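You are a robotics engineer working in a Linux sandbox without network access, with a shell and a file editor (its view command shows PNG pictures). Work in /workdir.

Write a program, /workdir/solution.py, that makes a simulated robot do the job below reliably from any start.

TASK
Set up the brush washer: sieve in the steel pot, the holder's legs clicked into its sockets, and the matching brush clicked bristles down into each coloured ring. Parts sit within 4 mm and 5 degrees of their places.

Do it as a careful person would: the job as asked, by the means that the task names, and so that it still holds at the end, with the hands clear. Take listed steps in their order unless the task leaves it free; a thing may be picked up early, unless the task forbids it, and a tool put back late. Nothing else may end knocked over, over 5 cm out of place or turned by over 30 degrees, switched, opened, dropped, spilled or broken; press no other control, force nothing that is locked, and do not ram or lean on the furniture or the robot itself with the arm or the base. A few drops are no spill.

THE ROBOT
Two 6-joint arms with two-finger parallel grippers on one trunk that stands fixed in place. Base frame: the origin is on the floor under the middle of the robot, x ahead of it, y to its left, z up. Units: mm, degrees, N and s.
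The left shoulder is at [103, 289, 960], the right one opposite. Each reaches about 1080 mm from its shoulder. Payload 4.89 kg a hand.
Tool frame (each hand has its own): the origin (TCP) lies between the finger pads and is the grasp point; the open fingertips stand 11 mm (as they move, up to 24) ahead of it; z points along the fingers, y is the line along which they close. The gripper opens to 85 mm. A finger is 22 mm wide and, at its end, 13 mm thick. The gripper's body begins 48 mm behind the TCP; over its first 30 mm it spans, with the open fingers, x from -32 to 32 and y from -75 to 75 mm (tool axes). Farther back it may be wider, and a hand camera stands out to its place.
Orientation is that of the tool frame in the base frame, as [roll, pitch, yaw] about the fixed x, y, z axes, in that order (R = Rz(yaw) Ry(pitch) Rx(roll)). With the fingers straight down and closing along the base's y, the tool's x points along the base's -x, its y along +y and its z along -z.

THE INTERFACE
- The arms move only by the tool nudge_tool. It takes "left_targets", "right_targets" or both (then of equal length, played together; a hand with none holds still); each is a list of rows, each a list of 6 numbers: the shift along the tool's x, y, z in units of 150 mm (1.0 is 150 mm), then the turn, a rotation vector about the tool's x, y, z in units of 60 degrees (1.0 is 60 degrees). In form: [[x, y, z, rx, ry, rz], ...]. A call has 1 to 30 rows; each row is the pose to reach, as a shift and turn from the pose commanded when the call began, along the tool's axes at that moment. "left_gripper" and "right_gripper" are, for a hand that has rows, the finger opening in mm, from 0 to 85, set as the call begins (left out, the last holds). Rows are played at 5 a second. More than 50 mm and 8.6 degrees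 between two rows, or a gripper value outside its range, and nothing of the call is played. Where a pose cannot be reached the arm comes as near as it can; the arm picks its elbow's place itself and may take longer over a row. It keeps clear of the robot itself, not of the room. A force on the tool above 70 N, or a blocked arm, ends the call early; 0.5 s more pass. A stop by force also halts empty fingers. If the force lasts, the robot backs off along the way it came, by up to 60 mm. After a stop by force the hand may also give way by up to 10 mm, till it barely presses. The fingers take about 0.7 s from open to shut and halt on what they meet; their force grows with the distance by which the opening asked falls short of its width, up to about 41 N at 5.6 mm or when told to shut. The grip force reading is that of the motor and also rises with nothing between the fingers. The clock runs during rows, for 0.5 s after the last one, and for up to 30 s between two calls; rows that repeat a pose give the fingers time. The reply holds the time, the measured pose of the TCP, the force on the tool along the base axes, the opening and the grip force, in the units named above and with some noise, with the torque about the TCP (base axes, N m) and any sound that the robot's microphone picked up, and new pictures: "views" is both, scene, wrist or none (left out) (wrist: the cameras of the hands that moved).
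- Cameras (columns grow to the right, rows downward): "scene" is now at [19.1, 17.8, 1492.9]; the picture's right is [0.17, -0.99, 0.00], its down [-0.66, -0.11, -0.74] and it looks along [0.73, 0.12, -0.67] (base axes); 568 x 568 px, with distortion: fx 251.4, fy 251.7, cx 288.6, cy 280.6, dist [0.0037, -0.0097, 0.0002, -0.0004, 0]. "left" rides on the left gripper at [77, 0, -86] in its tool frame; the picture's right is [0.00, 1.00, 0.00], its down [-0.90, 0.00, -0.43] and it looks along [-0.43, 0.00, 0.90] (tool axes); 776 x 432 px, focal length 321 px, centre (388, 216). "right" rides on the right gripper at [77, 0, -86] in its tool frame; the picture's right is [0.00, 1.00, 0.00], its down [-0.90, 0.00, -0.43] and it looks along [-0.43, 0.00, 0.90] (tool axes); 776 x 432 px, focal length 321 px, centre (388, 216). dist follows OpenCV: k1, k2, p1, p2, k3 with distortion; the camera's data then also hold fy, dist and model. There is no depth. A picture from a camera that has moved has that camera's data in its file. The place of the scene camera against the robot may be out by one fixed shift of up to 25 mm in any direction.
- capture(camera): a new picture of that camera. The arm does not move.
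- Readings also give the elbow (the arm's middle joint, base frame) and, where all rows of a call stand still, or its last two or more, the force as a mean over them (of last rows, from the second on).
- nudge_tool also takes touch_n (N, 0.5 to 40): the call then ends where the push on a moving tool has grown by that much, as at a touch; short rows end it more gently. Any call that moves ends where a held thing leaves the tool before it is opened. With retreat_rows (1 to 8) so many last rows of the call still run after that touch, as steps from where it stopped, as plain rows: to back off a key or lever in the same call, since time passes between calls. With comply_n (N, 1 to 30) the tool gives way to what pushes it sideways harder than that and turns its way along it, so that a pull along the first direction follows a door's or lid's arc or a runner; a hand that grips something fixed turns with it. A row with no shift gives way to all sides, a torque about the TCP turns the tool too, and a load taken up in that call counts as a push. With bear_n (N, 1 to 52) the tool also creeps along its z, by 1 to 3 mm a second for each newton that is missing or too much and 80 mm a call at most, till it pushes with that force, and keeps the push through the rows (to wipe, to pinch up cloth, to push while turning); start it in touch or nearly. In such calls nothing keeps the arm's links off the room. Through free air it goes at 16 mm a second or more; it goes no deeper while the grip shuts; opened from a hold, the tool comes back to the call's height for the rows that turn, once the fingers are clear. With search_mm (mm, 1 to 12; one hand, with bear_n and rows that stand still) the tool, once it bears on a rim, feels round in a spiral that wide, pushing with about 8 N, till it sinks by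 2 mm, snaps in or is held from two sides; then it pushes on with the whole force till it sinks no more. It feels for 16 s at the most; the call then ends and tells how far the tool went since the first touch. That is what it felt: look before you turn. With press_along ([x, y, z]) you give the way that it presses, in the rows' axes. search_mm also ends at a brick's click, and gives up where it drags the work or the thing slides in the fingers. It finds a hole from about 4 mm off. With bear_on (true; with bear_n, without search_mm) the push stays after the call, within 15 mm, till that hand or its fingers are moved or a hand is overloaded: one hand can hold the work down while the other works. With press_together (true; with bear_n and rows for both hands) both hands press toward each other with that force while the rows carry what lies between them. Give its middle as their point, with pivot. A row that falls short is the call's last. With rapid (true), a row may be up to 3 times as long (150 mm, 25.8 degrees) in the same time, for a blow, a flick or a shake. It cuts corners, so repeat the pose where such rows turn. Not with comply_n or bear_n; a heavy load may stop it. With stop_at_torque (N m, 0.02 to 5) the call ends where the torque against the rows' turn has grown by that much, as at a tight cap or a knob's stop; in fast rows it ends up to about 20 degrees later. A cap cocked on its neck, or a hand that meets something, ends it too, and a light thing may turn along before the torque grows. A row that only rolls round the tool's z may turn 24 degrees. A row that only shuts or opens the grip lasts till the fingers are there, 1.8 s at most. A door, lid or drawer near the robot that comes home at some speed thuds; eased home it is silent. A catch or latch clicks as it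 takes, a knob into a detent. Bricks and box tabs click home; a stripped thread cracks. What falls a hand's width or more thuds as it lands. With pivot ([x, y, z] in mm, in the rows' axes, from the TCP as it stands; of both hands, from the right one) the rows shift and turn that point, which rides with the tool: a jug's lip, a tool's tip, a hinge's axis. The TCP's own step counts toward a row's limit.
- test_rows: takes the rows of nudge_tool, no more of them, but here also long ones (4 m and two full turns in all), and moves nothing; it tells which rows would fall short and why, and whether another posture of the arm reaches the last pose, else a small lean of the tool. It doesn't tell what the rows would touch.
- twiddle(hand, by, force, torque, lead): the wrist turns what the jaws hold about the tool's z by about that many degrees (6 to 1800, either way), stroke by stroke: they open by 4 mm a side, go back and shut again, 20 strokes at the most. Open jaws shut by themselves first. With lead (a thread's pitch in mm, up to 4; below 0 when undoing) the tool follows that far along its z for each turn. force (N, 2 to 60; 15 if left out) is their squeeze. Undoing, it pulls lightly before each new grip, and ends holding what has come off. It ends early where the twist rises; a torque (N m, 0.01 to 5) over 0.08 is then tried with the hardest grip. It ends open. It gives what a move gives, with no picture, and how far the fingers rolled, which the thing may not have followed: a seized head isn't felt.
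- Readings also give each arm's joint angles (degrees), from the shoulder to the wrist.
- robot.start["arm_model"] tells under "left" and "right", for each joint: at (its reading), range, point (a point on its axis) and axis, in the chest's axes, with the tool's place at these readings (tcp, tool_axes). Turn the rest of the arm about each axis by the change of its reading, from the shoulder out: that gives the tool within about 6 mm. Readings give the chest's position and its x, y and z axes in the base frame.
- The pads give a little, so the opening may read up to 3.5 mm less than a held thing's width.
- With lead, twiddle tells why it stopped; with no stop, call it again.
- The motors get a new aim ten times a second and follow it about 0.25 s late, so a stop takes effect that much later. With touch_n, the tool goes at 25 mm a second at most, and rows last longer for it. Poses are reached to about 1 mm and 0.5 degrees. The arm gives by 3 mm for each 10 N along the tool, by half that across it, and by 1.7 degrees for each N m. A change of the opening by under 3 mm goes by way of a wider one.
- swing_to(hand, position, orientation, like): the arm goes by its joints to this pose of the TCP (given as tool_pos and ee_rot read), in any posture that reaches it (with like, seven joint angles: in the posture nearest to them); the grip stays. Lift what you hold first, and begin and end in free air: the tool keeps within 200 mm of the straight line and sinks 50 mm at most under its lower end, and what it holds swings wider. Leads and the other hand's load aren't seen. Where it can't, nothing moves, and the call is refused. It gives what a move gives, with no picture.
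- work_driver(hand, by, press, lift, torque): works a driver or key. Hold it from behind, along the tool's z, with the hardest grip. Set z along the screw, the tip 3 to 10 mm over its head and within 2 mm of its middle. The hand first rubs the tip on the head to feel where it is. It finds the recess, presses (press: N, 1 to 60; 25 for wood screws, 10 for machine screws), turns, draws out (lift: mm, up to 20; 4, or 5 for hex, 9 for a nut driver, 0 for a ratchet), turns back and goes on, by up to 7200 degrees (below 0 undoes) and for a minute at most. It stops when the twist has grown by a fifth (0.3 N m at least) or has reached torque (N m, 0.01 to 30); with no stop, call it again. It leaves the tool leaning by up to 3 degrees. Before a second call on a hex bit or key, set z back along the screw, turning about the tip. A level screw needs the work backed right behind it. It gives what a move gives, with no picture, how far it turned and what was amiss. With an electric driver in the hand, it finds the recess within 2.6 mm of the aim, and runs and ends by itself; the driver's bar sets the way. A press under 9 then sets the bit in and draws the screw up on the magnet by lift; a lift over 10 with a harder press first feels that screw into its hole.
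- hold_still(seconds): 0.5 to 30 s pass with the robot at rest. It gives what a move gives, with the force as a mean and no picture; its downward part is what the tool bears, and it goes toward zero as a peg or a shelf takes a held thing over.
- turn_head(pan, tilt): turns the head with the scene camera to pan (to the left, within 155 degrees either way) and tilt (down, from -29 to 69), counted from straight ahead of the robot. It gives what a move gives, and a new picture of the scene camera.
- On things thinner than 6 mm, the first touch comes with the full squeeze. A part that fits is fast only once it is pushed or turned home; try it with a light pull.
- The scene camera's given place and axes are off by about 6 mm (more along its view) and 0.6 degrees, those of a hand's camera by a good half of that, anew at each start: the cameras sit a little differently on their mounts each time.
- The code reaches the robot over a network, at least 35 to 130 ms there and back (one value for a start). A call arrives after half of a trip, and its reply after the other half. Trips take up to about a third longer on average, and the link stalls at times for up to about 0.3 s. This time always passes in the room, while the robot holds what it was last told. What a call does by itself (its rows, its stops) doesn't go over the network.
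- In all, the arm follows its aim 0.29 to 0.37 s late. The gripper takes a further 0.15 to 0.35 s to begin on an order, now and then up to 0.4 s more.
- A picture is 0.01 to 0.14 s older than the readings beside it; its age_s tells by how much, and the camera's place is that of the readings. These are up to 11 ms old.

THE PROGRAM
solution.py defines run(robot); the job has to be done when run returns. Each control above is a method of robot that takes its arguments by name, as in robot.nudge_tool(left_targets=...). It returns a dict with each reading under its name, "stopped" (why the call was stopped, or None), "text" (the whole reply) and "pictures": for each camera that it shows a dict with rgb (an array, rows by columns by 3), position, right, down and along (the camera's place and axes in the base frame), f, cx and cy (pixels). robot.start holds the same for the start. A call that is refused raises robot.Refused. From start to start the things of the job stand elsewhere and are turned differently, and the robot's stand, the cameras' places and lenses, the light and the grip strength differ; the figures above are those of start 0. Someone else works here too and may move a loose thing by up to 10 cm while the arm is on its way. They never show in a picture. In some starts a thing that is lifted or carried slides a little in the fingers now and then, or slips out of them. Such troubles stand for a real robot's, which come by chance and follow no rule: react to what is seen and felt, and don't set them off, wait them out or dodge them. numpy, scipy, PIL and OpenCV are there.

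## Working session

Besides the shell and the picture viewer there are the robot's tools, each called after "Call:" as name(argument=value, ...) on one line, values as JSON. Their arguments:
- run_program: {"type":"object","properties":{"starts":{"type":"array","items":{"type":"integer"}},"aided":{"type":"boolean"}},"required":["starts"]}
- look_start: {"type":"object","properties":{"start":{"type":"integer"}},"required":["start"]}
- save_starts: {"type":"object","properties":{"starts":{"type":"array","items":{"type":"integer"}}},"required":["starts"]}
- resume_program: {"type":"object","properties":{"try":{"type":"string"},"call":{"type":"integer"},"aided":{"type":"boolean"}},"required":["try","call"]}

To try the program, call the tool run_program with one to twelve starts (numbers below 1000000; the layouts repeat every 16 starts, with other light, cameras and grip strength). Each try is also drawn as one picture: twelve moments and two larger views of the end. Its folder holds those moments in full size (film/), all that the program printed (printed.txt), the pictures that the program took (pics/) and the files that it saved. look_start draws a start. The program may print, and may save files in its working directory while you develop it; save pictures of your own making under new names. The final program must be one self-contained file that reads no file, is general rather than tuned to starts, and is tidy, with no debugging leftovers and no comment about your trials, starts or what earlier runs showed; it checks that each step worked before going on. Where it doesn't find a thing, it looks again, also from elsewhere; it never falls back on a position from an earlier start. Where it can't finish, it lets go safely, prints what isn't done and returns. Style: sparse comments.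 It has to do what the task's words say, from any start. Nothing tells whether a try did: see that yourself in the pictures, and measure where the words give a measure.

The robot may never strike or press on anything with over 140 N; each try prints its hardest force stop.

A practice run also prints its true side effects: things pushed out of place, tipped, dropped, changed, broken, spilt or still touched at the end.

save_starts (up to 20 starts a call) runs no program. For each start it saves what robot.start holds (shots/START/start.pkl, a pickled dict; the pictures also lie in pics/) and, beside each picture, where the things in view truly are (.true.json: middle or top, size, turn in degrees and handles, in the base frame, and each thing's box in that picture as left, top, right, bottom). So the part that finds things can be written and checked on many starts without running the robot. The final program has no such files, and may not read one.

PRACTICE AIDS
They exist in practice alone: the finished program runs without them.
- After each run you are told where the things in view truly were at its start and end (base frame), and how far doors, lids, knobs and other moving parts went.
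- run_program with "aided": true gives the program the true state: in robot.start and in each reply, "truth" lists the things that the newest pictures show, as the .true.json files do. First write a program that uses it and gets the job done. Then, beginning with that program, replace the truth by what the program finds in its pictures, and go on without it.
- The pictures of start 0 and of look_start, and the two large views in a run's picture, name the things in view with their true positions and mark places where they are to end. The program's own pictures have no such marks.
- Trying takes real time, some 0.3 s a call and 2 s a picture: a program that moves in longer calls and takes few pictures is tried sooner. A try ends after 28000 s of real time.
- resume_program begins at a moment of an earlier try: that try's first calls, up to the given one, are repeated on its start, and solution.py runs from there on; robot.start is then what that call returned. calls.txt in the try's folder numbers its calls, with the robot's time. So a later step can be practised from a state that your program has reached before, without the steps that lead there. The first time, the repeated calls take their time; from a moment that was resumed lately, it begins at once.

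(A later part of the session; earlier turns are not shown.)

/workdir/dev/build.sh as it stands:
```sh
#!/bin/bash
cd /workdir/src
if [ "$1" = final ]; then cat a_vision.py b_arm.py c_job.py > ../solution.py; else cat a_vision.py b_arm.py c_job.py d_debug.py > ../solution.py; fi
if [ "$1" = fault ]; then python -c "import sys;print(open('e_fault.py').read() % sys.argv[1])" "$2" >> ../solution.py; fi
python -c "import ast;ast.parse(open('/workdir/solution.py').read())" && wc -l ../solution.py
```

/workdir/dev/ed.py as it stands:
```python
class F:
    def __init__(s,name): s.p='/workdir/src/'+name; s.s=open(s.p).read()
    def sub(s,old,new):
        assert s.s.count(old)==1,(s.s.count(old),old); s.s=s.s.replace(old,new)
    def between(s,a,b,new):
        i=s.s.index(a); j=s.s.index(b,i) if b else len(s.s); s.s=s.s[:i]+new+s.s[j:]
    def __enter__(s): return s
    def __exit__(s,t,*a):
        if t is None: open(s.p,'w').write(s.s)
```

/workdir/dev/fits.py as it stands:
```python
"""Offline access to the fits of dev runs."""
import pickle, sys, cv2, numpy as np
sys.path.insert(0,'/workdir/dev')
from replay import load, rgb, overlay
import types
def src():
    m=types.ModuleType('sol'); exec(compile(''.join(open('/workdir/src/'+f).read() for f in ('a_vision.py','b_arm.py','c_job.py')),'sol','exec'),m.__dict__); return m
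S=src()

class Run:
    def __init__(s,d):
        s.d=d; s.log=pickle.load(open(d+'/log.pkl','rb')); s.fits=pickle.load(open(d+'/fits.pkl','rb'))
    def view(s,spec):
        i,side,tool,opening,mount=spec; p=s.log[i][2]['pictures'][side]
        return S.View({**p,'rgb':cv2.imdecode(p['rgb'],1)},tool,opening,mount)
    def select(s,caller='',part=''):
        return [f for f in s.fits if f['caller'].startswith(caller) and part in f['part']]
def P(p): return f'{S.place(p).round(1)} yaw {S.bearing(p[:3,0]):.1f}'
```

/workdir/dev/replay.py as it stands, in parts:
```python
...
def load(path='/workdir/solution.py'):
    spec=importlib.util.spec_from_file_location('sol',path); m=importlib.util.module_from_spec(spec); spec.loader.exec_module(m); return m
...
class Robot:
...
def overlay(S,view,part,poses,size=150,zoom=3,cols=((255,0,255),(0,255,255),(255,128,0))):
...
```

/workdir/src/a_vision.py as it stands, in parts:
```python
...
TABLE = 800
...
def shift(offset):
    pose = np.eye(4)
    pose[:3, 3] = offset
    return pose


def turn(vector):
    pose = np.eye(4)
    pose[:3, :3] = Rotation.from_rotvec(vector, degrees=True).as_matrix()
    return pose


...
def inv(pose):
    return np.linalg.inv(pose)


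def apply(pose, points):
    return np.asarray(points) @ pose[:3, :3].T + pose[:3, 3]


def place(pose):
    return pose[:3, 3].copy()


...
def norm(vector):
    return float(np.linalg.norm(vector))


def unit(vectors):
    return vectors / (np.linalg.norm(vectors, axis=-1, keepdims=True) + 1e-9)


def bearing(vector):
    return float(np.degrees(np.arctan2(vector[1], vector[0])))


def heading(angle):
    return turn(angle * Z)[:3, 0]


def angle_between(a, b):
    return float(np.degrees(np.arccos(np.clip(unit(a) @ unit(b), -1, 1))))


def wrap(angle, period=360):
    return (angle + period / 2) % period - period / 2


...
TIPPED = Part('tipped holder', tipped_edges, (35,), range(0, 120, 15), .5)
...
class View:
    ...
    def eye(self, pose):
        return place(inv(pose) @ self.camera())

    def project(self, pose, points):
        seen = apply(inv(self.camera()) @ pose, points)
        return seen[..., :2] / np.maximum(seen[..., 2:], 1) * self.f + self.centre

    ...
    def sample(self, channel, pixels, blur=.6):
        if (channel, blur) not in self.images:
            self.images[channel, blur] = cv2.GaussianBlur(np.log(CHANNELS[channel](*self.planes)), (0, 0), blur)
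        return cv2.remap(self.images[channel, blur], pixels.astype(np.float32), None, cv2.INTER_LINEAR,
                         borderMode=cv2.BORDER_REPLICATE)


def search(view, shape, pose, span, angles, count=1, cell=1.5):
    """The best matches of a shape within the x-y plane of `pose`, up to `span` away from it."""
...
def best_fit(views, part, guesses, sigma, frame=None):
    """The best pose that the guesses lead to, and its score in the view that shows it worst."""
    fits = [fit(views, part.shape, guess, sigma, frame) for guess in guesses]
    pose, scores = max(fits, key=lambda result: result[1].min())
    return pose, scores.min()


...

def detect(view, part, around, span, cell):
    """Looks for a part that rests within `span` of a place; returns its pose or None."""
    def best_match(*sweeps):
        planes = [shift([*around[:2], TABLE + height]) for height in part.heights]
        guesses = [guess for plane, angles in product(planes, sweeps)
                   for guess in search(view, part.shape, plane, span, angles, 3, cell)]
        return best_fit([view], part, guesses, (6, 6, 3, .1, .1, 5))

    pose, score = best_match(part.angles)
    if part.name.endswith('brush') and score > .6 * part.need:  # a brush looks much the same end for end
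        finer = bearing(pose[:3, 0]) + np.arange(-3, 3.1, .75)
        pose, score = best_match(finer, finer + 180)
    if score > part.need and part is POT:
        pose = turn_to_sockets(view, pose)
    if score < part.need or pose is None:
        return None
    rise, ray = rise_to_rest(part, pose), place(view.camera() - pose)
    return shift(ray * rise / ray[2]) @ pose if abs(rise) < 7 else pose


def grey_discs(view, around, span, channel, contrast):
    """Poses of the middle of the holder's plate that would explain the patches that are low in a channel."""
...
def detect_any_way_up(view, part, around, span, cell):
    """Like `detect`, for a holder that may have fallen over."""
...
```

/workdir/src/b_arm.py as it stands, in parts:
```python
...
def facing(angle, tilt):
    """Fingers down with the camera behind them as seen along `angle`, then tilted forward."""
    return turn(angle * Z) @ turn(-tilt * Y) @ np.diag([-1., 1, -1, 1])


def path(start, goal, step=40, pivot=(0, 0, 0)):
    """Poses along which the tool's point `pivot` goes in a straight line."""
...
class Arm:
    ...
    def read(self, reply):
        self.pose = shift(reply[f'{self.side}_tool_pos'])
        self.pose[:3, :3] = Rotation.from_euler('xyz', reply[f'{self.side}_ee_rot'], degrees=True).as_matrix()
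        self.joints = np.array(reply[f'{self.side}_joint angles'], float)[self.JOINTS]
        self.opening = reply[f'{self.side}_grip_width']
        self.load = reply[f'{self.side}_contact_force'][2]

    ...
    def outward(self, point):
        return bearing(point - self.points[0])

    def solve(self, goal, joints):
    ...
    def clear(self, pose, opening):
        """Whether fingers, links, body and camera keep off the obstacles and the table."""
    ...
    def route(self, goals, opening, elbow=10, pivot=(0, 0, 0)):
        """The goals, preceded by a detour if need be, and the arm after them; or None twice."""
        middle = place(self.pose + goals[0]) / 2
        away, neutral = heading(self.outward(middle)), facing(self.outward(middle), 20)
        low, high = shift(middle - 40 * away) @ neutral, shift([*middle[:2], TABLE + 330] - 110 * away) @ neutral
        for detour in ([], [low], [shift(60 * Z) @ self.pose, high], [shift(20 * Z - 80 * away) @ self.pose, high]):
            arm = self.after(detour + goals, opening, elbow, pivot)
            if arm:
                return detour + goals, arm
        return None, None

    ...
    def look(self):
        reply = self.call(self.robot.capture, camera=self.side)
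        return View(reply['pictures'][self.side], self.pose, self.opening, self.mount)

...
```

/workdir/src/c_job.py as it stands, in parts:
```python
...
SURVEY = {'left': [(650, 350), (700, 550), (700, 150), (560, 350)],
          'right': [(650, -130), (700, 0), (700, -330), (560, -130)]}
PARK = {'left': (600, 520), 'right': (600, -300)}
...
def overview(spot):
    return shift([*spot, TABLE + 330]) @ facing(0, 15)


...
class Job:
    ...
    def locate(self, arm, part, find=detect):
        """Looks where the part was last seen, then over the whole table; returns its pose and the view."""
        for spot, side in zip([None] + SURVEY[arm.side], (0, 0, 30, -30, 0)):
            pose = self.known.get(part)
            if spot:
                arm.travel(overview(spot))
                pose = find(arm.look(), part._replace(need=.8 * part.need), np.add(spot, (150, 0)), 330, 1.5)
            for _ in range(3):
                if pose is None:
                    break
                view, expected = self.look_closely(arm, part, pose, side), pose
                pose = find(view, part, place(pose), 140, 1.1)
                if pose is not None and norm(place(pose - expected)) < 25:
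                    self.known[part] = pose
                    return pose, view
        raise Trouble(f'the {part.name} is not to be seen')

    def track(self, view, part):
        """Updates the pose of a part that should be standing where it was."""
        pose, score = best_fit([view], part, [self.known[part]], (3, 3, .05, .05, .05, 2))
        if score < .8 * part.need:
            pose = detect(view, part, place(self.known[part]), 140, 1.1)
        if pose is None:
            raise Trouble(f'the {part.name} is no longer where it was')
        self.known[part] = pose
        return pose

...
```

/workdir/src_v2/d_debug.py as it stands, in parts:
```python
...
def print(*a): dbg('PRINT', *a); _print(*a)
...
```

View /workdir/pics/tip.png

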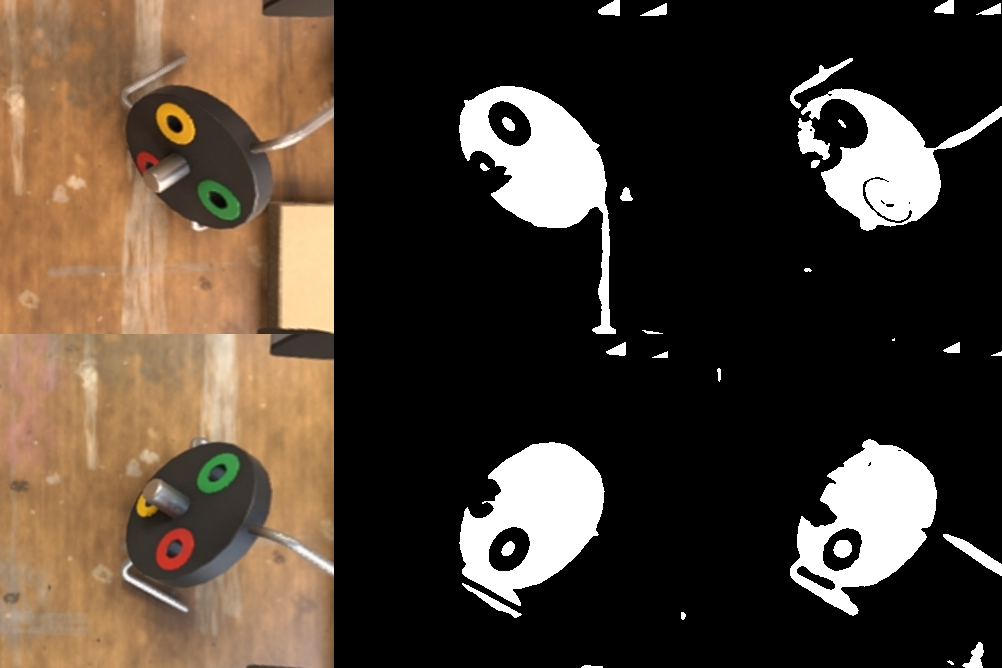

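```bash
cd /workdir && cat > dev/tip7.py <<'EOF'
import sys,time; sys.path.insert(0,'/workdir/dev')
from fits import *
np.set_printoptions(precision=2,suppress=True)
outs=[]
for d,i,around in [('017_start1',125,(900,436)),('017_start11',140,(799,476))]:
    R=Run('runs/'+d)
    v=R.view([v for f in R.fits for v in f['views'] if v[0]==i][0])
    good=max([f for f in R.fits if f['views'][0][0]>i and 'tipped' in f['part']],key=lambda f:f['score'])['pose']
    p,s=S.best_fit([v],S.TIPPED,[good],(8,)*6)
    print(d,S.place(good),good[:3,2],'->',S.place(p),p[:3,2],s)
    disc=next(S.grey_discs(v,around,140,'warm',.7))
    gs=[disc@S.turn(a*S.Z)@S.shift(6*S.Z) for a in range(0,120,15)]
    g=min(gs,key=lambda g:abs(S.wrap(np.degrees(np.arctan2(*(S.inv(p)@g)[1::-1,0])),120)))
    q,s2=S.best_fit([v],S.TIPPED,[g],(8,)*6); print('  guess',S.place(g),g[:3,2],'->',S.place(q),q[:3,2],s2)
    outs.append(np.hstack([overlay(S,v,S.TIPPED,[x],size=250,zoom=2) for x in (p,g,q)]))
cv2.imwrite('pics/tip.png',np.vstack(outs))
EOF
python dev/tip7.py
```

```text
017_start1 [907.61 436.12 840.73] [-0.83  0.52  0.21] -> [902.23 434.3  845.39] [-0.85  0.49  0.2 ] 0.6098111949898413
  guess [903.52 432.5  857.1 ] [-0.86  0.49  0.15] -> [905.46 433.84 855.35] [-0.82  0.48  0.3 ] 0.21312575078645923
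017_start11 [793.35 476.06 852.14] [-0.85 -0.49  0.18] -> [800.69 478.92 845.96] [-0.84 -0.5   0.21] 0.6520423721256798
  guess [788.2  482.   878.97] [-0.89 -0.46  0.05] -> [791.21 484.34 870.1 ] [-0.91 -0.38  0.18] 0.1620336250151622
```

View /workdir/pics/tip.png

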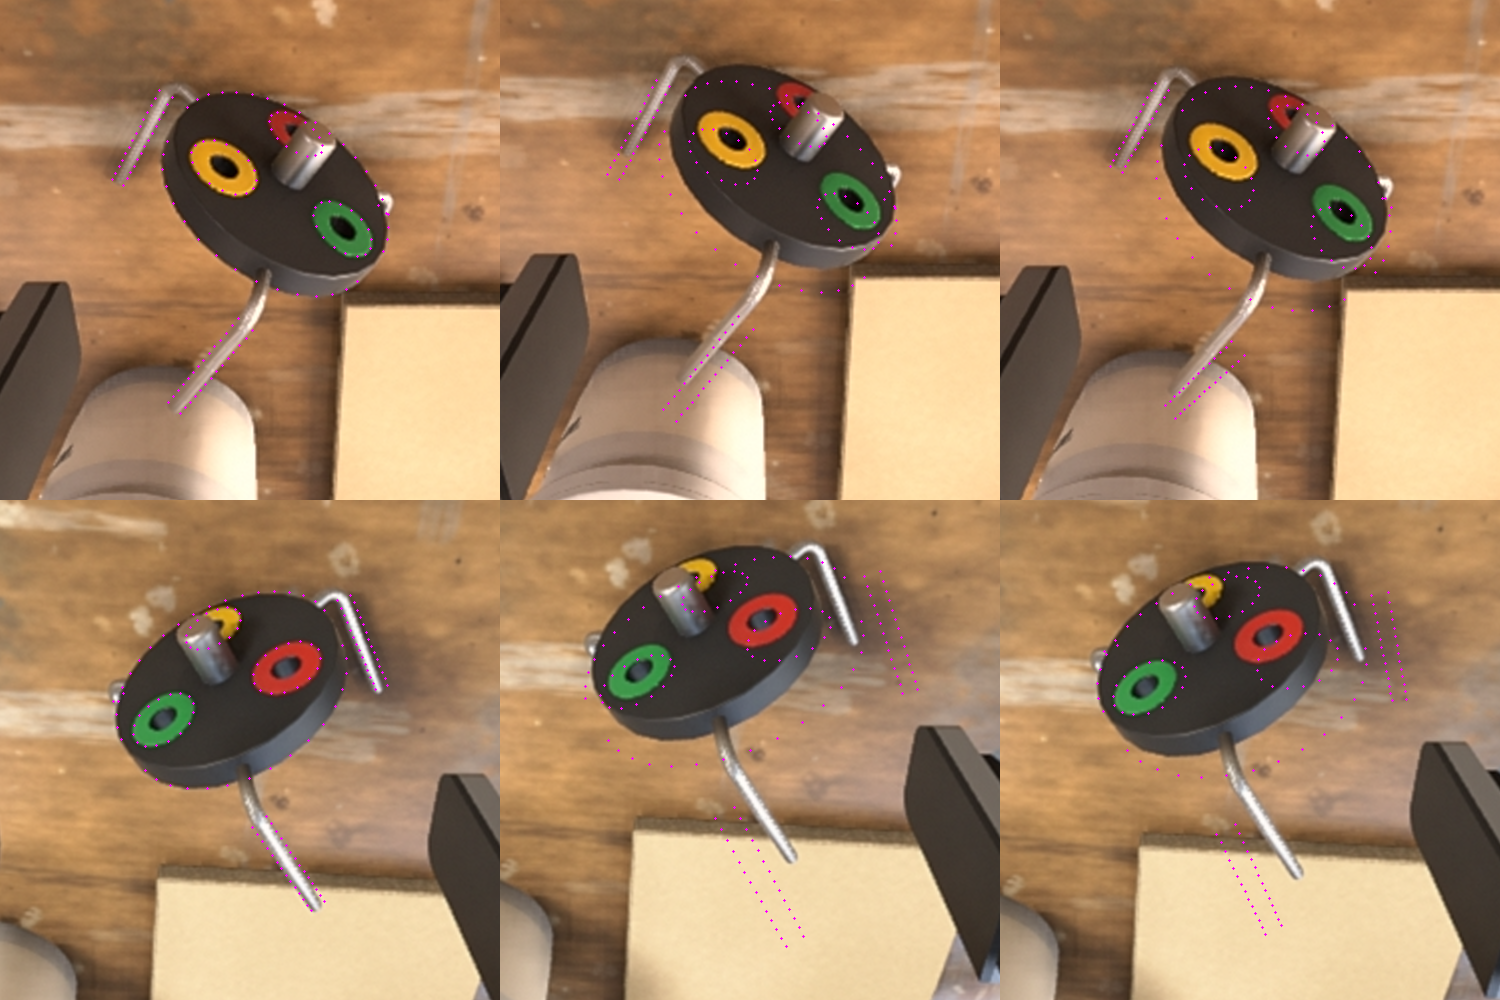

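```bash
cd /workdir && cat > dev/tip8.py <<'EOF'
"""All recorded views of a tipped holder, through the present detector (without the expected pose)."""
import sys,time,re,glob,pickle,os; sys.path.insert(0,'/workdir/dev')
from fits import *
from multiprocessing import Pool
np.set_printoptions(precision=2,suppress=True)
def cases():
    if os.path.exists('dev/tipcases.pkl'): return pickle.load(open('dev/tipcases.pkl','rb'))
    out=[]
    for d in sorted(glob.glob('runs/017_start*')):
        R=Run(d)
        for f in R.fits:
            if f['caller'].startswith('stand_up') and f['score']>.5 and S.angle_between(f['pose'][:3,2],S.Z)>20:
                for v in f['views']: out.append((d,v,S.place(f['pose'])+(12,-9,0),140,f['pose']))
    for d,ids in (('runs/017_start1',(125,130,135)),('runs/017_start11',(140,145,154))):
        R=Run(d); good=max([f for f in R.fits if f['views'][0][0]>ids[0] and 'tipped' in f['part']],key=lambda f:f['score'])['pose']
        for i in ids: out.append((d,[v for f in R.fits for v in f['views'] if v[0]==i][0],S.place(good),140,good))
    for d,i,a,sp,t in [('013_start58',100,(819,588),140,(943,571)),('013_start58',104,(850,550),330,(943,571)),('013_start58',102,(800,350),330,(943,571)),('011_start112',82,(830,413),140,(794,532)),('011_start112',84,(800,350),330,(794,532)),('013_start58',108,(710,350),330,(943,571))]:
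        R=Run('runs/'+d); out.append(('runs/'+d,[v for f in R.fits for v in f['views'] if v[0]==i][0],np.array([*a,835.]),sp,S.shift([*t,830])))
    pickle.dump(out,open('dev/tipcases.pkl','wb')); return out
RR={}
def one(c):
    d,spec,around,span,true=c
    if d not in RR: RR.clear(); RR[d]=Run(d)
    v=RR[d].view(spec); t=time.time()
    got=[]; bf=S.best_fit
    def spy(*a,**k):
        r=bf(*a,**k); got.append(r[1]); return r
    S.best_fit=spy; S.detect=lambda *a:None
    p=S.detect_any_way_up(v,S.HOLDER,S.shift(around) if POSE else around,span,1.1); S.best_fit=bf
    r='NONE' if p is None else f'off {np.linalg.norm(S.place(p-true)):.0f} ax {S.angle_between(p[:3,2],true[:3,2]):.0f}'
    return f'{d[5:]}#{spec[0]} t{S.angle_between(true[:3,2],S.Z):.0f} {time.time()-t:.0f}s {np.round(got,2).tolist()} {r}'
POSE=len(sys.argv)>1
if __name__=='__main__':
    with Pool(2) as p: o=p.map(one,cases())
    print(len(o),'cases; bad:'); print('\n'.join(x for x in o if 'NONE' in x or int(x.split('off ')[1].split()[0])>16 or (int(x.split('ax ')[1])>12 and ' t0 ' not in x)))
    print('mean s',np.mean([int(re.search(r' (\d+)s ',x).group(1)) for x in o]))
EOF
time python dev/tip8.py
```

```text
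81 cases; bad:
017_start2#141 t78 9s [0.3, 0.34, 0.18, 0.21] NONE
017_start3#137 t78 6s [0.27, 0.28, 0.18, 0.23] NONE
017_start7#139 t78 12s [0.26, 0.3, 0.19, 0.19] NONE
017_start8#159 t78 11s [0.37, 0.43, 0.19, 0.18] NONE
017_start9#99 t78 6s [0.34, 0.43] NONE
017_start9#136 t78 11s [0.4, 0.49, 0.26, 0.35] NONE
017_start1#125 t78 11s [0.26, 0.29, 0.22, 0.22] NONE
017_start1#130 t78 11s [0.24, 0.27, 0.22, 0.23] NONE
017_start1#135 t78 15s [0.34, 0.38, 0.18, 0.21] NONE
017_start11#140 t80 10s [0.19, 0.22, 0.2, 0.24] NONE
017_start11#145 t80 9s [0.2, 0.21, 0.22, 0.23] NONE
017_start11#154 t80 9s [0.21, 0.22, 0.26, 0.26] NONE
013_start58#102 t0 18s [0.44, 0.49, 0.35, 0.46] NONE
013_start58#108 t0 13s [0.32, 0.34, 0.09, 0.12] NONE
mean s 7.061728395061729
real	5m10.378s
user	9m12.379s
sys	0m2.148s
```

```bash
cd /workdir && cp -r src src_v3 && python - <<'EOF'
import sys; sys.path.insert(0,'dev')
from ed import F
with F('a_vision.py') as f:
    f.between('def grey_discs', None, '''def grey_discs(view, around, span, channel, contrast):
    """Poses of the middle of the holder's plate that would explain the patches that are low in a channel."""
    plane, axis = shift([*around[:2], TABLE + TIPPED.heights[0]]), np.arange(-span - 45, span + 45, 1.5)
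    grid = np.stack(np.broadcast_arrays(axis, axis[:, None], 0), -1)
    visible, level = view.visible(plane, grid), view.sample(channel, view.project(plane, grid), 1)
    low = ndimage.binary_closing(visible & (level < np.median(level[visible]) - contrast), iterations=3)
    solid = ndimage.binary_opening(ndimage.binary_fill_holes(low), iterations=3).astype(np.uint8)
    for contour in cv2.findContours(solid, cv2.RETR_EXTERNAL, cv2.CHAIN_APPROX_SIMPLE)[0]:
        patch = grid[cv2.fillConvexPoly(0 * solid, cv2.convexHull(contour), 1) > 0]
        ray = view.eye(plane) - patch.mean(0)
        across = turn(unit(np.cross(Z, ray)) * angle_between(Z, ray))
        spread, axes = np.linalg.eigh(np.cov(apply(inv(across), patch)[:, :2].T))
        width, length = 4 * np.sqrt(np.abs(spread))
        centre = plane @ shift(patch.mean(0) + ray * max(0, 1 - 88 / length))
        if length > 65 and centre[2, 3] < TABLE + 140 and 1.5 ** 2 * cv2.contourArea(contour) > .5 * width * length:
            tilt = np.degrees(np.arccos(width / length)) + 8
            for side in (-1, 1):
                yield centre @ across @ turn(bearing(axes[:, 1]) * Z) @ turn(side * tilt * X)


def detect_any_way_up(view, part, around, span, cell):
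    """Like `detect`, for a holder that may have fallen over."""
    pose = detect(view, part, around, span, cell)
    if pose is not None:
        return pose
    for channel, contrast in (('warm', .7), ('yellow', .17)):
        guesses = [disc @ turn(flip * X) @ turn(spin * Z) @ shift(6 * Z) for disc, flip, spin in
                   product(grey_discs(view, around, span, channel, contrast), (0, 180), TIPPED.angles)]
        if guesses:
            pose, _ = best_fit([view], TIPPED, guesses, (8,) * 6)
            guesses = [pose @ shift(slide * heading(angle)) @ turn(lean * heading(angle))
                       for slide, lean in ((0, 5), (0, 14), (5, 0)) for angle in range(0, 360, 45)]
            pose, score = best_fit([view], TIPPED, guesses, (8,) * 6)
            if score > TIPPED.need:
                return pose
    return None
''')
EOF
time python dev/tip8.py
```

```text
81 cases; bad:
017_start8#159 t78 11s [0.36, 0.44, 0.2, 0.22] NONE
017_start1#135 t78 11s [0.25, 0.27, 0.24, 0.26] NONE
017_start11#140 t80 9s [0.2, 0.24, 0.2, 0.24] NONE
017_start11#145 t80 7s [0.2, 0.21, 0.21, 0.22] NONE
013_start58#102 t0 23s [0.39, 0.41, 0.35, 0.46] NONE
013_start58#108 t0 19s [0.34, 0.35, 0.14, 0.16] NONE
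mean s 7.419753086419753
real	5m4.799s
user	9m54.696s
sys	0m1.462s
```

```bash
cd /workdir && python - <<'EOF'
import sys; sys.path.insert(0,'dev')
from ed import F
with F('a_vision.py') as f:
    f.sub('''def detect(view, part, around, span, cell):
    """Looks for a part that rests within `span` of a place; returns its pose or None."""''','''def detect(view, part, around, span, cell):
    """Looks for a part that rests within `span` of a pose; returns its pose or None."""''')
    f.sub("planes = [shift([*around[:2], TABLE + height]) for height in part.heights]","planes = [shift([*around[:2, 3], TABLE + height]) for height in part.heights]")
    f.sub("plane, axis = shift([*around[:2], TABLE + TIPPED.heights[0]]), np.arange","plane, axis = shift([*around[:2, 3], TABLE + TIPPED.heights[0]]), np.arange")
    f.between("    for channel, contrast in (('warm', .7)", None, '''    for channel, contrast in (('warm', .7), ('yellow', .17)):
        guesses = [disc @ turn(flip * X) @ turn(spin * Z) @ shift(6 * Z) for disc, flip, spin in
                   product(grey_discs(view, around, span, channel, contrast), (0, 180), TIPPED.angles)]
        pose, _ = best_fit([view], TIPPED, guesses + [around], (8,) * 6)
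        guesses = [pose @ shift(slide * heading(angle)) @ turn(lean * heading(angle))
                   for slide, lean in ((0, 5), (0, 14), (5, 0)) for angle in range(0, 360, 45)]
        pose, score = best_fit([view], TIPPED, guesses, (8,) * 6)
        if score > TIPPED.need:
            return pose
    return None
''')
with F('c_job.py') as f:
    f.sub('''                pose = find(arm.look(), part._replace(need=.8 * part.need), np.add(spot, (150, 0)), 330, 1.5)
''','''                ahead = shift([spot[0] + 150, spot[1], TABLE])
                pose = find(arm.look(), part._replace(need=.8 * part.need), ahead, 330, 1.5)
''')
    f.sub("pose = find(view, part, place(pose), 140, 1.1)","pose = find(view, part, pose, 140, 1.1)")
    f.sub("pose = detect(view, part, place(self.known[part]), 140, 1.1)","pose = detect(view, part, self.known[part], 140, 1.1)")
EOF
cat > dev/wind.py <<'EOF'
import sys; sys.path.insert(0,'/workdir/dev')
from fits import *
from replay import Robot, fat
np.set_printoptions(precision=1,suppress=True)
R=Robot('runs/017_start12'); arm=S.Arm(R,'left',None); print(arm.limits.T)
for n,k,r in R.log[-14:]:
    print(n,r['left_tool_pos'],r['left_ee_rot'],r['left_joint angles']) if n!='capture' else 0
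arm.read(R.log[-1][2])
goal=S.overview((600,520))
middle = S.place(arm.pose + goal) / 2
away, neutral = S.heading(arm.outward(middle)), S.facing(arm.outward(middle), 20)
high=S.shift([*middle[:2], 800 + 330] - 110 * away) @ neutral
for det in ([goal],[S.shift(60*S.Z)@arm.pose,high,goal],[S.shift(20*S.Z-80*away)@arm.pose,high,goal]):
    p,j=arm.pose,arm.joints; print('--')
    for g in det:
        for q in S.path(p,g,30):
            j2=arm.solve(q,j)
            if j2 is None: print('none',j,S.place(q)); break
            j=j2; p=q
        else: print('ok',j); continue
        break
EOF
python dev/wind.py
```

```text
[[-170.  -95.    2.  -66. -170. -175.]
 [ 170.  112.  164.  273.  170.  175.]]
nudge_tool [667.7, 299.4, 964.8] [179.8, 10.4, -147.4] [1.1, 17.2, 0.0, 99.8, 125.5, 95.9, 33.3]
nudge_tool [679.1, 399.9, 1020.9] [-134.6, -53.5, -168.4] [-24.2, 43.0, 0.0, 56.3, 39.8, 55.2, -9.1]
nudge_tool [681.1, 399.2, 869.6] [-134.6, -53.6, -168.5] [-24.1, 50.4, 0.0, 65.9, 56.9, 55.1, -9.1]
nudge_tool [679.3, 399.6, 855.4] [-134.6, -53.1, -168.5] [-24.2, 50.9, 0.0, 67.3, 59.1, 55.2, -9.2]
nudge_tool [679.3, 399.6, 855.4] [-134.7, -53.1, -168.4] [-24.2, 50.9, 0.0, 67.3, 59.1, 55.2, -9.2]
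nudge_tool [679.6, 399.8, 1020.2] [-134.7, -53.3, -168.4] [-24.2, 42.9, 0.0, 56.4, 40.1, 55.2, -9.1]
nudge_tool [780.2, 499.1, 1019.7] [118.1, 14.6, 6.4] [-32.0, 47.4, 0.0, 49.2, 49.6, 41.9, 141.3]
nudge_tool [777.5, 497.0, 901.5] [118.0, 14.9, 5.9] [-31.9, 52.0, 0.0, 58.3, 62.8, 42.2, 140.9]
nudge_tool [777.4, 497.1, 901.6] [118.0, 14.9, 5.9] [-31.9, 52.0, 0.0, 58.3, 62.8, 42.2, 140.9]
nudge_tool [778.1, 541.2, 924.3] [118.0, 14.9, 5.9] [-34.5, 54.1, 0.0, 50.6, 55.3, 44.2, 138.3]
nudge_tool [779.4, 541.4, 1019.2] [118.1, 14.9, 5.9] [-34.5, 51.5, 0.0, 41.3, 43.5, 44.2, 138.5]
nudge_tool [779.3, 541.2, 1019.5] [118.0, 14.9, 5.9] [-34.5, 51.6, 0.0, 41.2, 43.4, 44.2, 138.4]
nudge_tool [779.3, 541.2, 1019.5] [118.0, 14.9, 5.9] [-34.5, 51.6, 0.0, 41.2, 43.4, 44.2, 138.4]
--
none [-38.   34.2  70.6  68.2  35.6 170.1] [ 740.3  536.6 1043.5]
--
ok [-34.5  51.9  31.8  34.3  44.2 138.4]
none [-38.4  32.8  66.2  60.   33.9 167.6] [ 738.1  535.  1090. ]
--
ok [-37.2  38.1  61.9  48.9  46.2 136. ]
none [-42.1  22.1  87.   71.2  33.7 172.6] [ 670.7  523.4 1062.1]
```

```bash
cd /workdir && python - <<'EOF'
import sys; sys.path.insert(0,'dev')
from ed import F
with F('b_arm.py') as f:
    f.sub('''        for detour in ([], [low], [shift(60 * Z) @ self.pose, high], [shift(20 * Z - 80 * away) @ self.pose, high]):
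''','''        up, back = shift(60 * Z) @ self.pose, shift(20 * Z - 80 * away) @ self.pose
        unwound = back @ turn(-self.joints[5] * Z)
        for detour in ([], [low], [up, high], [back, high], [back, unwound, high]):
''')
EOF
cat > dev/wind.py <<'EOF'
import sys; sys.path.insert(0,'/workdir/dev')
from fits import *
from replay import Robot, fat
np.set_printoptions(precision=1,suppress=True)
R=Robot('runs/017_start12'); arm=S.Arm(R,'left',None)
print(arm.axes[5]@arm.tool_at_zero[:3,2], S.Arm(R,'right',None).axes[5]@S.Arm(R,'right',None).tool_at_zero[:3,2])
arm.read(R.log[-1][2])
for spot in S.SURVEY['left']+[S.PARK['left']]:
    r,a=arm.route([S.overview(spot)],85); print(r and len(r), a and a.joints)
EOF
python dev/wind.py
```

```text
-1.0 1.00000009
None None
None None
None None
None None
None None
```

```bash
cd /workdir && python - <<'EOF'
import sys; sys.path.insert(0,'dev')
from ed import F
with F('b_arm.py') as f:
    f.sub("unwound = back @ turn(-self.joints[5] * Z)","unwound = back @ turn(-self.joints[5] * self.axes[5] @ self.tool_at_zero[:3, :3])")
EOF
python dev/wind.py; dev/build.sh && cat dev/tail_tip.py >> solution.py
```

```text
-1.0 1.00000009
4 [ -7.    3.9  92.9 111.6  88.2  -6.8]
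4 [-25.8  12.1  83.1 108.7  83.5 -25. ]
4 [ 12.9  18.5  75.1 108.2  93.3  12.5]
4 [ -8.5  -8.7 104.9 111.   87.8  -8.2]
4 [-27.8  -2.4  98.9 109.8  83.1 -27. ]
1175 ../solution.py
```

Call:
run_program(starts=[1,11,12,5,13,14], aided=true)

```text
start 1: the program ran to its end; ended at 555 s after 185 calls; force stops 0; side effects: none; picture: runs/018_start1/film.png
truly, at the start (base frame, mm): steel pot middle [850.0, 115.0, 840.0], turned 124.0 degrees; round sieve middle [826.0, 287.0, 845.0], turned 157.0 degrees; brush holder middle [902.0, 444.0, 844.0], turned -16.0 degrees; red bristle brush middle [867.0, -109.0, 818.0], turned 174.0 degrees; yellow bristle brush middle [927.0, -115.0, 818.0], turned 174.0 degrees; green bristle brush middle [808.0, -104.0, 818.0], turned 174.0 degrees; brush rest middle [868.0, -96.0, 809.0], turned -96.0 degrees
truly, at the end (base frame, mm): steel pot middle [850.0, 115.0, 840.0], turned 124.0 degrees; round sieve middle [856.0, 120.0, 849.0], turned 147.0 degrees; brush holder middle [864.0, 115.0, 900.0], turned -116.0 degrees; red bristle brush middle [867.0, -109.0, 818.0], turned 174.0 degrees; yellow bristle brush middle [927.0, -115.0, 818.0], turned 174.0 degrees; green bristle brush middle [808.0, -104.0, 818.0], turned 174.0 degrees
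truly, parts that move: orange clamp lever turns from 2 (shut) to 48 (open) degrees: 1.5 at the start, 1.5 to 1.5 on the way, 1.5 at the end
STEP [900, 436, 868] tilt 0 az -76 knob 50@34 -> 47@86 [900, 436, 844] tilt 80 az 105
STEP [901, 439, 845] tilt 78 az 104 leg 25@-62 -> 46@-23 [877, 414, 825] tilt 151 az 90
LAID [877.1 414.3 825.1] [-0.  -0.5 -0.9] wanted az 102
STEP [881, 413, 822] tilt 149 az 42 leg 18@17 -> 70@-58 [900, 436, 844] tilt 80 az 30
STEP [904, 438, 846] tilt 78 az 30 leg 31@38 -> 70@-95 [900, 436, 868] tilt 0 az -84
The brush washer is set up.
calls 186 cpu 335

start 11: the program ran to its end; ended at 663 s after 204 calls; force stops 0; side effects: none; picture: runs/018_start11/film.png
truly, at the start (base frame, mm): steel pot middle [793.0, 120.0, 840.0], turned -146.0 degrees; round sieve middle [855.0, 328.0, 845.0], turned 101.0 degrees; brush holder middle [799.0, 486.0, 844.0], turned 2.0 degrees; red bristle brush middle [809.0, -117.0, 818.0], turned -157.0 degrees; yellow bristle brush middle [864.0, -93.0, 818.0], turned -157.0 degrees; green bristle brush middle [754.0, -140.0, 818.0], turned -157.0 degrees; brush rest middle [803.0, -104.0, 809.0], turned -67.0 degrees
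truly, at the end (base frame, mm): steel pot middle [793.0, 120.0, 840.0], turned -146.0 degrees; round sieve middle [789.0, 125.0, 849.0], turned 85.0 degrees; brush holder middle [780.0, 125.0, 900.0], turned 94.0 degrees; red bristle brush middle [809.0, -117.0, 818.0], turned -157.0 degrees; yellow bristle brush middle [864.0, -93.0, 818.0], turned -157.0 degrees; green bristle brush middle [754.0, -140.0, 818.0], turned -157.0 degrees; brush rest middle [803.0, -104.0, 809.0], turned -67.0 degrees
truly, parts that move: orange clamp lever turns from 2 (shut) to 48 (open) degrees: 1.5 at the start, 1.5 to 1.5 on the way, 1.5 at the end
STEP [799, 476, 867] tilt 0 az 93 knob 50@-7 -> 38@-88 [799, 476, 844] tilt 80 az -120
setup the part slipped out of the fingers
STEP [881, 539, 821] tilt 150 az -143 leg 20@32 -> 31@20 [876, 467, 825] tilt 151 az -120
LAID [875.6 466.7 825.1] [ 0.2  0.4 -0.9] wanted az -117
STEP [888, 466, 821] tilt 150 az -63 leg 20@-51 -> 70@88 [799, 476, 844] tilt 80 az -0
Trouble: the part slipped out of the fingers
STEP [858, 529, 822] tilt 149 az 89 leg 21@94 -> 51@86 [799, 476, 844] tilt 80 az 0
STEP [802, 476, 846] tilt 78 az 0 leg 31@-8 -> 70@140 [799, 476, 868] tilt 0 az -80
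The brush washer is set up.
calls 205 cpu 400

start 12: the program ran to its end; ended at 531 s after 204 calls; force stops 0; side effects: none; picture: runs/018_start12/film.png
truly, at the start (base frame, mm): steel pot middle [694.0, 163.0, 840.0], turned 88.0 degrees; round sieve middle [785.0, 306.0, 845.0], turned -38.0 degrees; brush holder middle [717.0, 476.0, 844.0], turned 43.0 degrees; red bristle brush middle [755.0, -84.0, 818.0], turned -153.0 degrees; yellow bristle brush middle [808.0, -57.0, 818.0], turned -153.0 degrees; green bristle brush middle [701.0, -110.0, 818.0], turned -153.0 degrees; brush rest middle [748.0, -72.0, 809.0], turned -63.0 degrees
truly, at the end (base frame, mm): steel pot middle [694.0, 164.0, 840.0], turned 87.0 degrees; round sieve middle [702.0, 163.0, 849.0], turned -51.0 degrees; brush holder middle [706.0, 155.0, 900.0], turned -153.0 degrees; red bristle brush middle [755.0, -84.0, 818.0], turned -153.0 degrees; yellow bristle brush middle [808.0, -57.0, 818.0], turned -153.0 degrees; green bristle brush middle [701.0, -110.0, 818.0], turned -153.0 degrees; brush rest middle [748.0, -72.0, 809.0], turned -63.0 degrees
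truly, parts that move: orange clamp lever turns from 2 (shut) to 48 (open) degrees: 1.5 at the start, 1.5 to 1.5 on the way, 1.5 at the end
STEP [723, 470, 868] tilt 0 az -160 knob 50@33 -> 38@-88 [723, 470, 844] tilt 80 az -120
STEP [719, 467, 846] tilt 77 az -120 leg 27@60 -> 56@126 [727, 328, 825] tilt 151 az -135
LAID [727.5 327.7 825.1] [ 0.3  0.3 -0.9] wanted az -117
STEP [721, 336, 822] tilt 149 az 179 leg 27@-119 -> 27@-92 [723, 470, 844] tilt 80 az 15
STEP [722, 471, 846] tilt 78 az 16 leg 32@16 -> 70@180 [723, 470, 868] tilt 0 az 139
The brush washer is set up.
calls 205 cpu 288

start 5: the program ran to its end; ended at 733 s after 220 calls; force stops 0; side effects: none; picture: runs/018_start5/film.png
truly, at the start (base frame, mm): steel pot middle [754.0, 105.0, 840.0], turned -180.0 degrees; round sieve middle [765.0, 255.0, 845.0], turned -16.0 degrees; brush holder middle [818.0, 426.0, 844.0], turned 132.0 degrees; red bristle brush middle [836.0, -117.0, 818.0], turned -170.0 degrees; yellow bristle brush middle [895.0, -106.0, 818.0], turned -170.0 degrees; green bristle brush middle [777.0, -127.0, 818.0], turned -170.0 degrees; brush rest middle [833.0, -103.0, 809.0], turned -80.0 degrees; gesso tub lid middle [1030.0, 370.0, 884.0], turned 0.0 degrees
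truly, at the end (base frame, mm): steel pot middle [754.0, 105.0, 840.0], turned -180.0 degrees; round sieve middle [754.0, 111.0, 849.0], turned -27.0 degrees; brush holder middle [762.0, 116.0, 900.0], turned -60.0 degrees; red bristle brush middle [836.0, -117.0, 818.0], turned -170.0 degrees; yellow bristle brush middle [895.0, -106.0, 818.0], turned -170.0 degrees; green bristle brush middle [777.0, -127.0, 818.0], turned -170.0 degrees; brush rest middle [833.0, -103.0, 809.0], turned -80.0 degrees
truly, parts that move: orange clamp lever turns from 2 (shut) to 48 (open) degrees: 1.5 at the start, 1.5 to 1.5 on the way, 1.5 at the end
STEP [825, 432, 867] tilt 0 az 173 knob 50@-38 -> 38@58 [825, 432, 844] tilt 80 az 90
setup the part slipped out of the fingers
STEP [872, 307, 822] tilt 149 az 130 leg 24@-25 -> 56@-24 [875, 436, 825] tilt 151 az 75
LAID [875.2 435.9 825.1] [-0.1 -0.5 -0.9] wanted az 87
STEP [884, 431, 822] tilt 150 az 27 leg 20@22 -> 90@93 [825, 432, 844] tilt 80 az -0
STEP [825, 433, 846] tilt 78 az 0 leg 32@0 -> 70@120 [825, 432, 868] tilt 0 az -33
Trouble: the part slipped out of the fingers
STEP [761, 429, 821] tilt 150 az -128 leg 22@-57 -> 27@92 [825, 432, 844] tilt 80 az -15
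STEP [828, 434, 846] tilt 78 az -13 leg 31@-21 -> 70@125 [825, 432, 868] tilt 0 az -107
The brush washer is set up.
calls 221 cpu 445

start 13: the program ran to its end; ended at 676 s after 220 calls; force stops 0; side effects: none; picture: runs/018_start13/film.png
truly, at the start (base frame, mm): steel pot middle [771.0, 160.0, 840.0], turned 2.0 degrees; round sieve middle [743.0, 328.0, 845.0], turned -77.0 degrees; brush holder middle [757.0, 535.0, 844.0], turned 5.0 degrees; red bristle brush middle [745.0, -33.0, 818.0], turned 178.0 degrees; yellow bristle brush middle [805.0, -34.0, 818.0], turned 178.0 degrees; green bristle brush middle [685.0, -31.0, 818.0], turned 178.0 degrees; brush rest middle [745.0, -19.0, 809.0], turned -91.0 degrees; art brush middle [910.0, -50.0, 805.0], turned 93.0 degrees
truly, at the end (base frame, mm): steel pot middle [771.0, 160.0, 840.0], turned 2.0 degrees; round sieve middle [772.0, 153.0, 849.0], turned -93.0 degrees; brush holder middle [779.0, 148.0, 900.0], turned -118.0 degrees; red bristle brush middle [745.0, -33.0, 818.0], turned 178.0 degrees; yellow bristle brush middle [805.0, -34.0, 818.0], turned 178.0 degrees; green bristle brush middle [685.0, -31.0, 818.0], turned 178.0 degrees
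truly, parts that move: orange clamp lever turns from 2 (shut) to 48 (open) degrees: 1.5 at the start, 1.5 to 1.5 on the way, 1.5 at the end
Trouble: the sieve has moved
STEP [758, 526, 868] tilt 0 az 60 knob 50@15 -> 47@-101 [758, 526, 844] tilt 80 az -120
STEP [758, 524, 845] tilt 77 az -120 leg 25@48 -> 65@113 [801, 382, 825] tilt 151 az -165
LAID [800.9 381.8 825.1] [ 0.5  0.1 -0.9] wanted az -145
STEP [797, 385, 822] tilt 150 az 165 leg 24@11 -> 30@120 [758, 526, 844] tilt 80 az -60
STEP [733, 602, 821] tilt 150 az 91 leg 20@95 -> 51@101 [758, 526, 844] tilt 80 az 15
STEP [758, 527, 846] tilt 78 az 15 leg 31@23 -> 70@-140 [758, 526, 868] tilt 0 az 139
The brush washer is set up.
calls 221 cpu 515

start 14: the program ran to its end; ended at 598 s after 188 calls; force stops 0; side effects: none; picture: runs/018_start14/film.png
truly, at the start (base frame, mm): steel pot middle [724.0, 191.0, 840.0], turned 174.0 degrees; round sieve middle [784.0, 364.0, 845.0], turned -1.0 degrees; brush holder middle [780.0, 530.0, 844.0], turned -155.0 degrees; red bristle brush middle [724.0, -38.0, 818.0], turned -173.0 degrees; yellow bristle brush middle [784.0, -30.0, 818.0], turned -173.0 degrees; green bristle brush middle [665.0, -46.0, 818.0], turned -173.0 degrees; brush rest middle [722.0, -25.0, 809.0], turned -83.0 degrees; art brush middle [910.0, -50.0, 805.0], turned 93.0 degrees
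truly, at the end (base frame, mm): steel pot middle [724.0, 190.0, 840.0], turned 174.0 degrees; round sieve middle [725.0, 197.0, 849.0], turned -12.0 degrees; brush holder middle [733.0, 201.0, 900.0], turned -66.0 degrees; red bristle brush middle [724.0, -38.0, 818.0], turned -173.0 degrees; yellow bristle brush middle [784.0, -30.0, 818.0], turned -173.0 degrees; green bristle brush middle [665.0, -46.0, 818.0], turned -173.0 degrees; brush rest middle [722.0, -25.0, 809.0], turned -83.0 degrees
truly, parts that move: orange clamp lever turns from 2 (shut) to 48 (open) degrees: 1.5 at the start, 1.5 to 1.5 on the way, 1.5 at the end
STEP [777, 538, 868] tilt 0 az -66 knob 50@34 -> 38@118 [777, 538, 844] tilt 80 az 150
setup the part slipped out of the fingers
STEP [864, 584, 821] tilt 149 az 179 leg 66@-97 -> 79@150 [801, 434, 825] tilt 151 az 150
LAID [801.2 434.1 825.1] [ 0.4 -0.2 -0.9] wanted az 151
STEP [800, 429, 822] tilt 149 az 170 leg 22@-78 -> 20@97 [777, 538, 844] tilt 80 az -30
STEP [777, 538, 846] tilt 78 az -30 leg 31@-37 -> 70@140 [777, 538, 868] tilt 0 az -55
The brush washer is set up.
calls 189 cpu 415
```

```bash
cd /workdir && rm -rf src_v3 && cp -r src src_v3 && dev/build.sh
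```

```text
1175 ../solution.py
```

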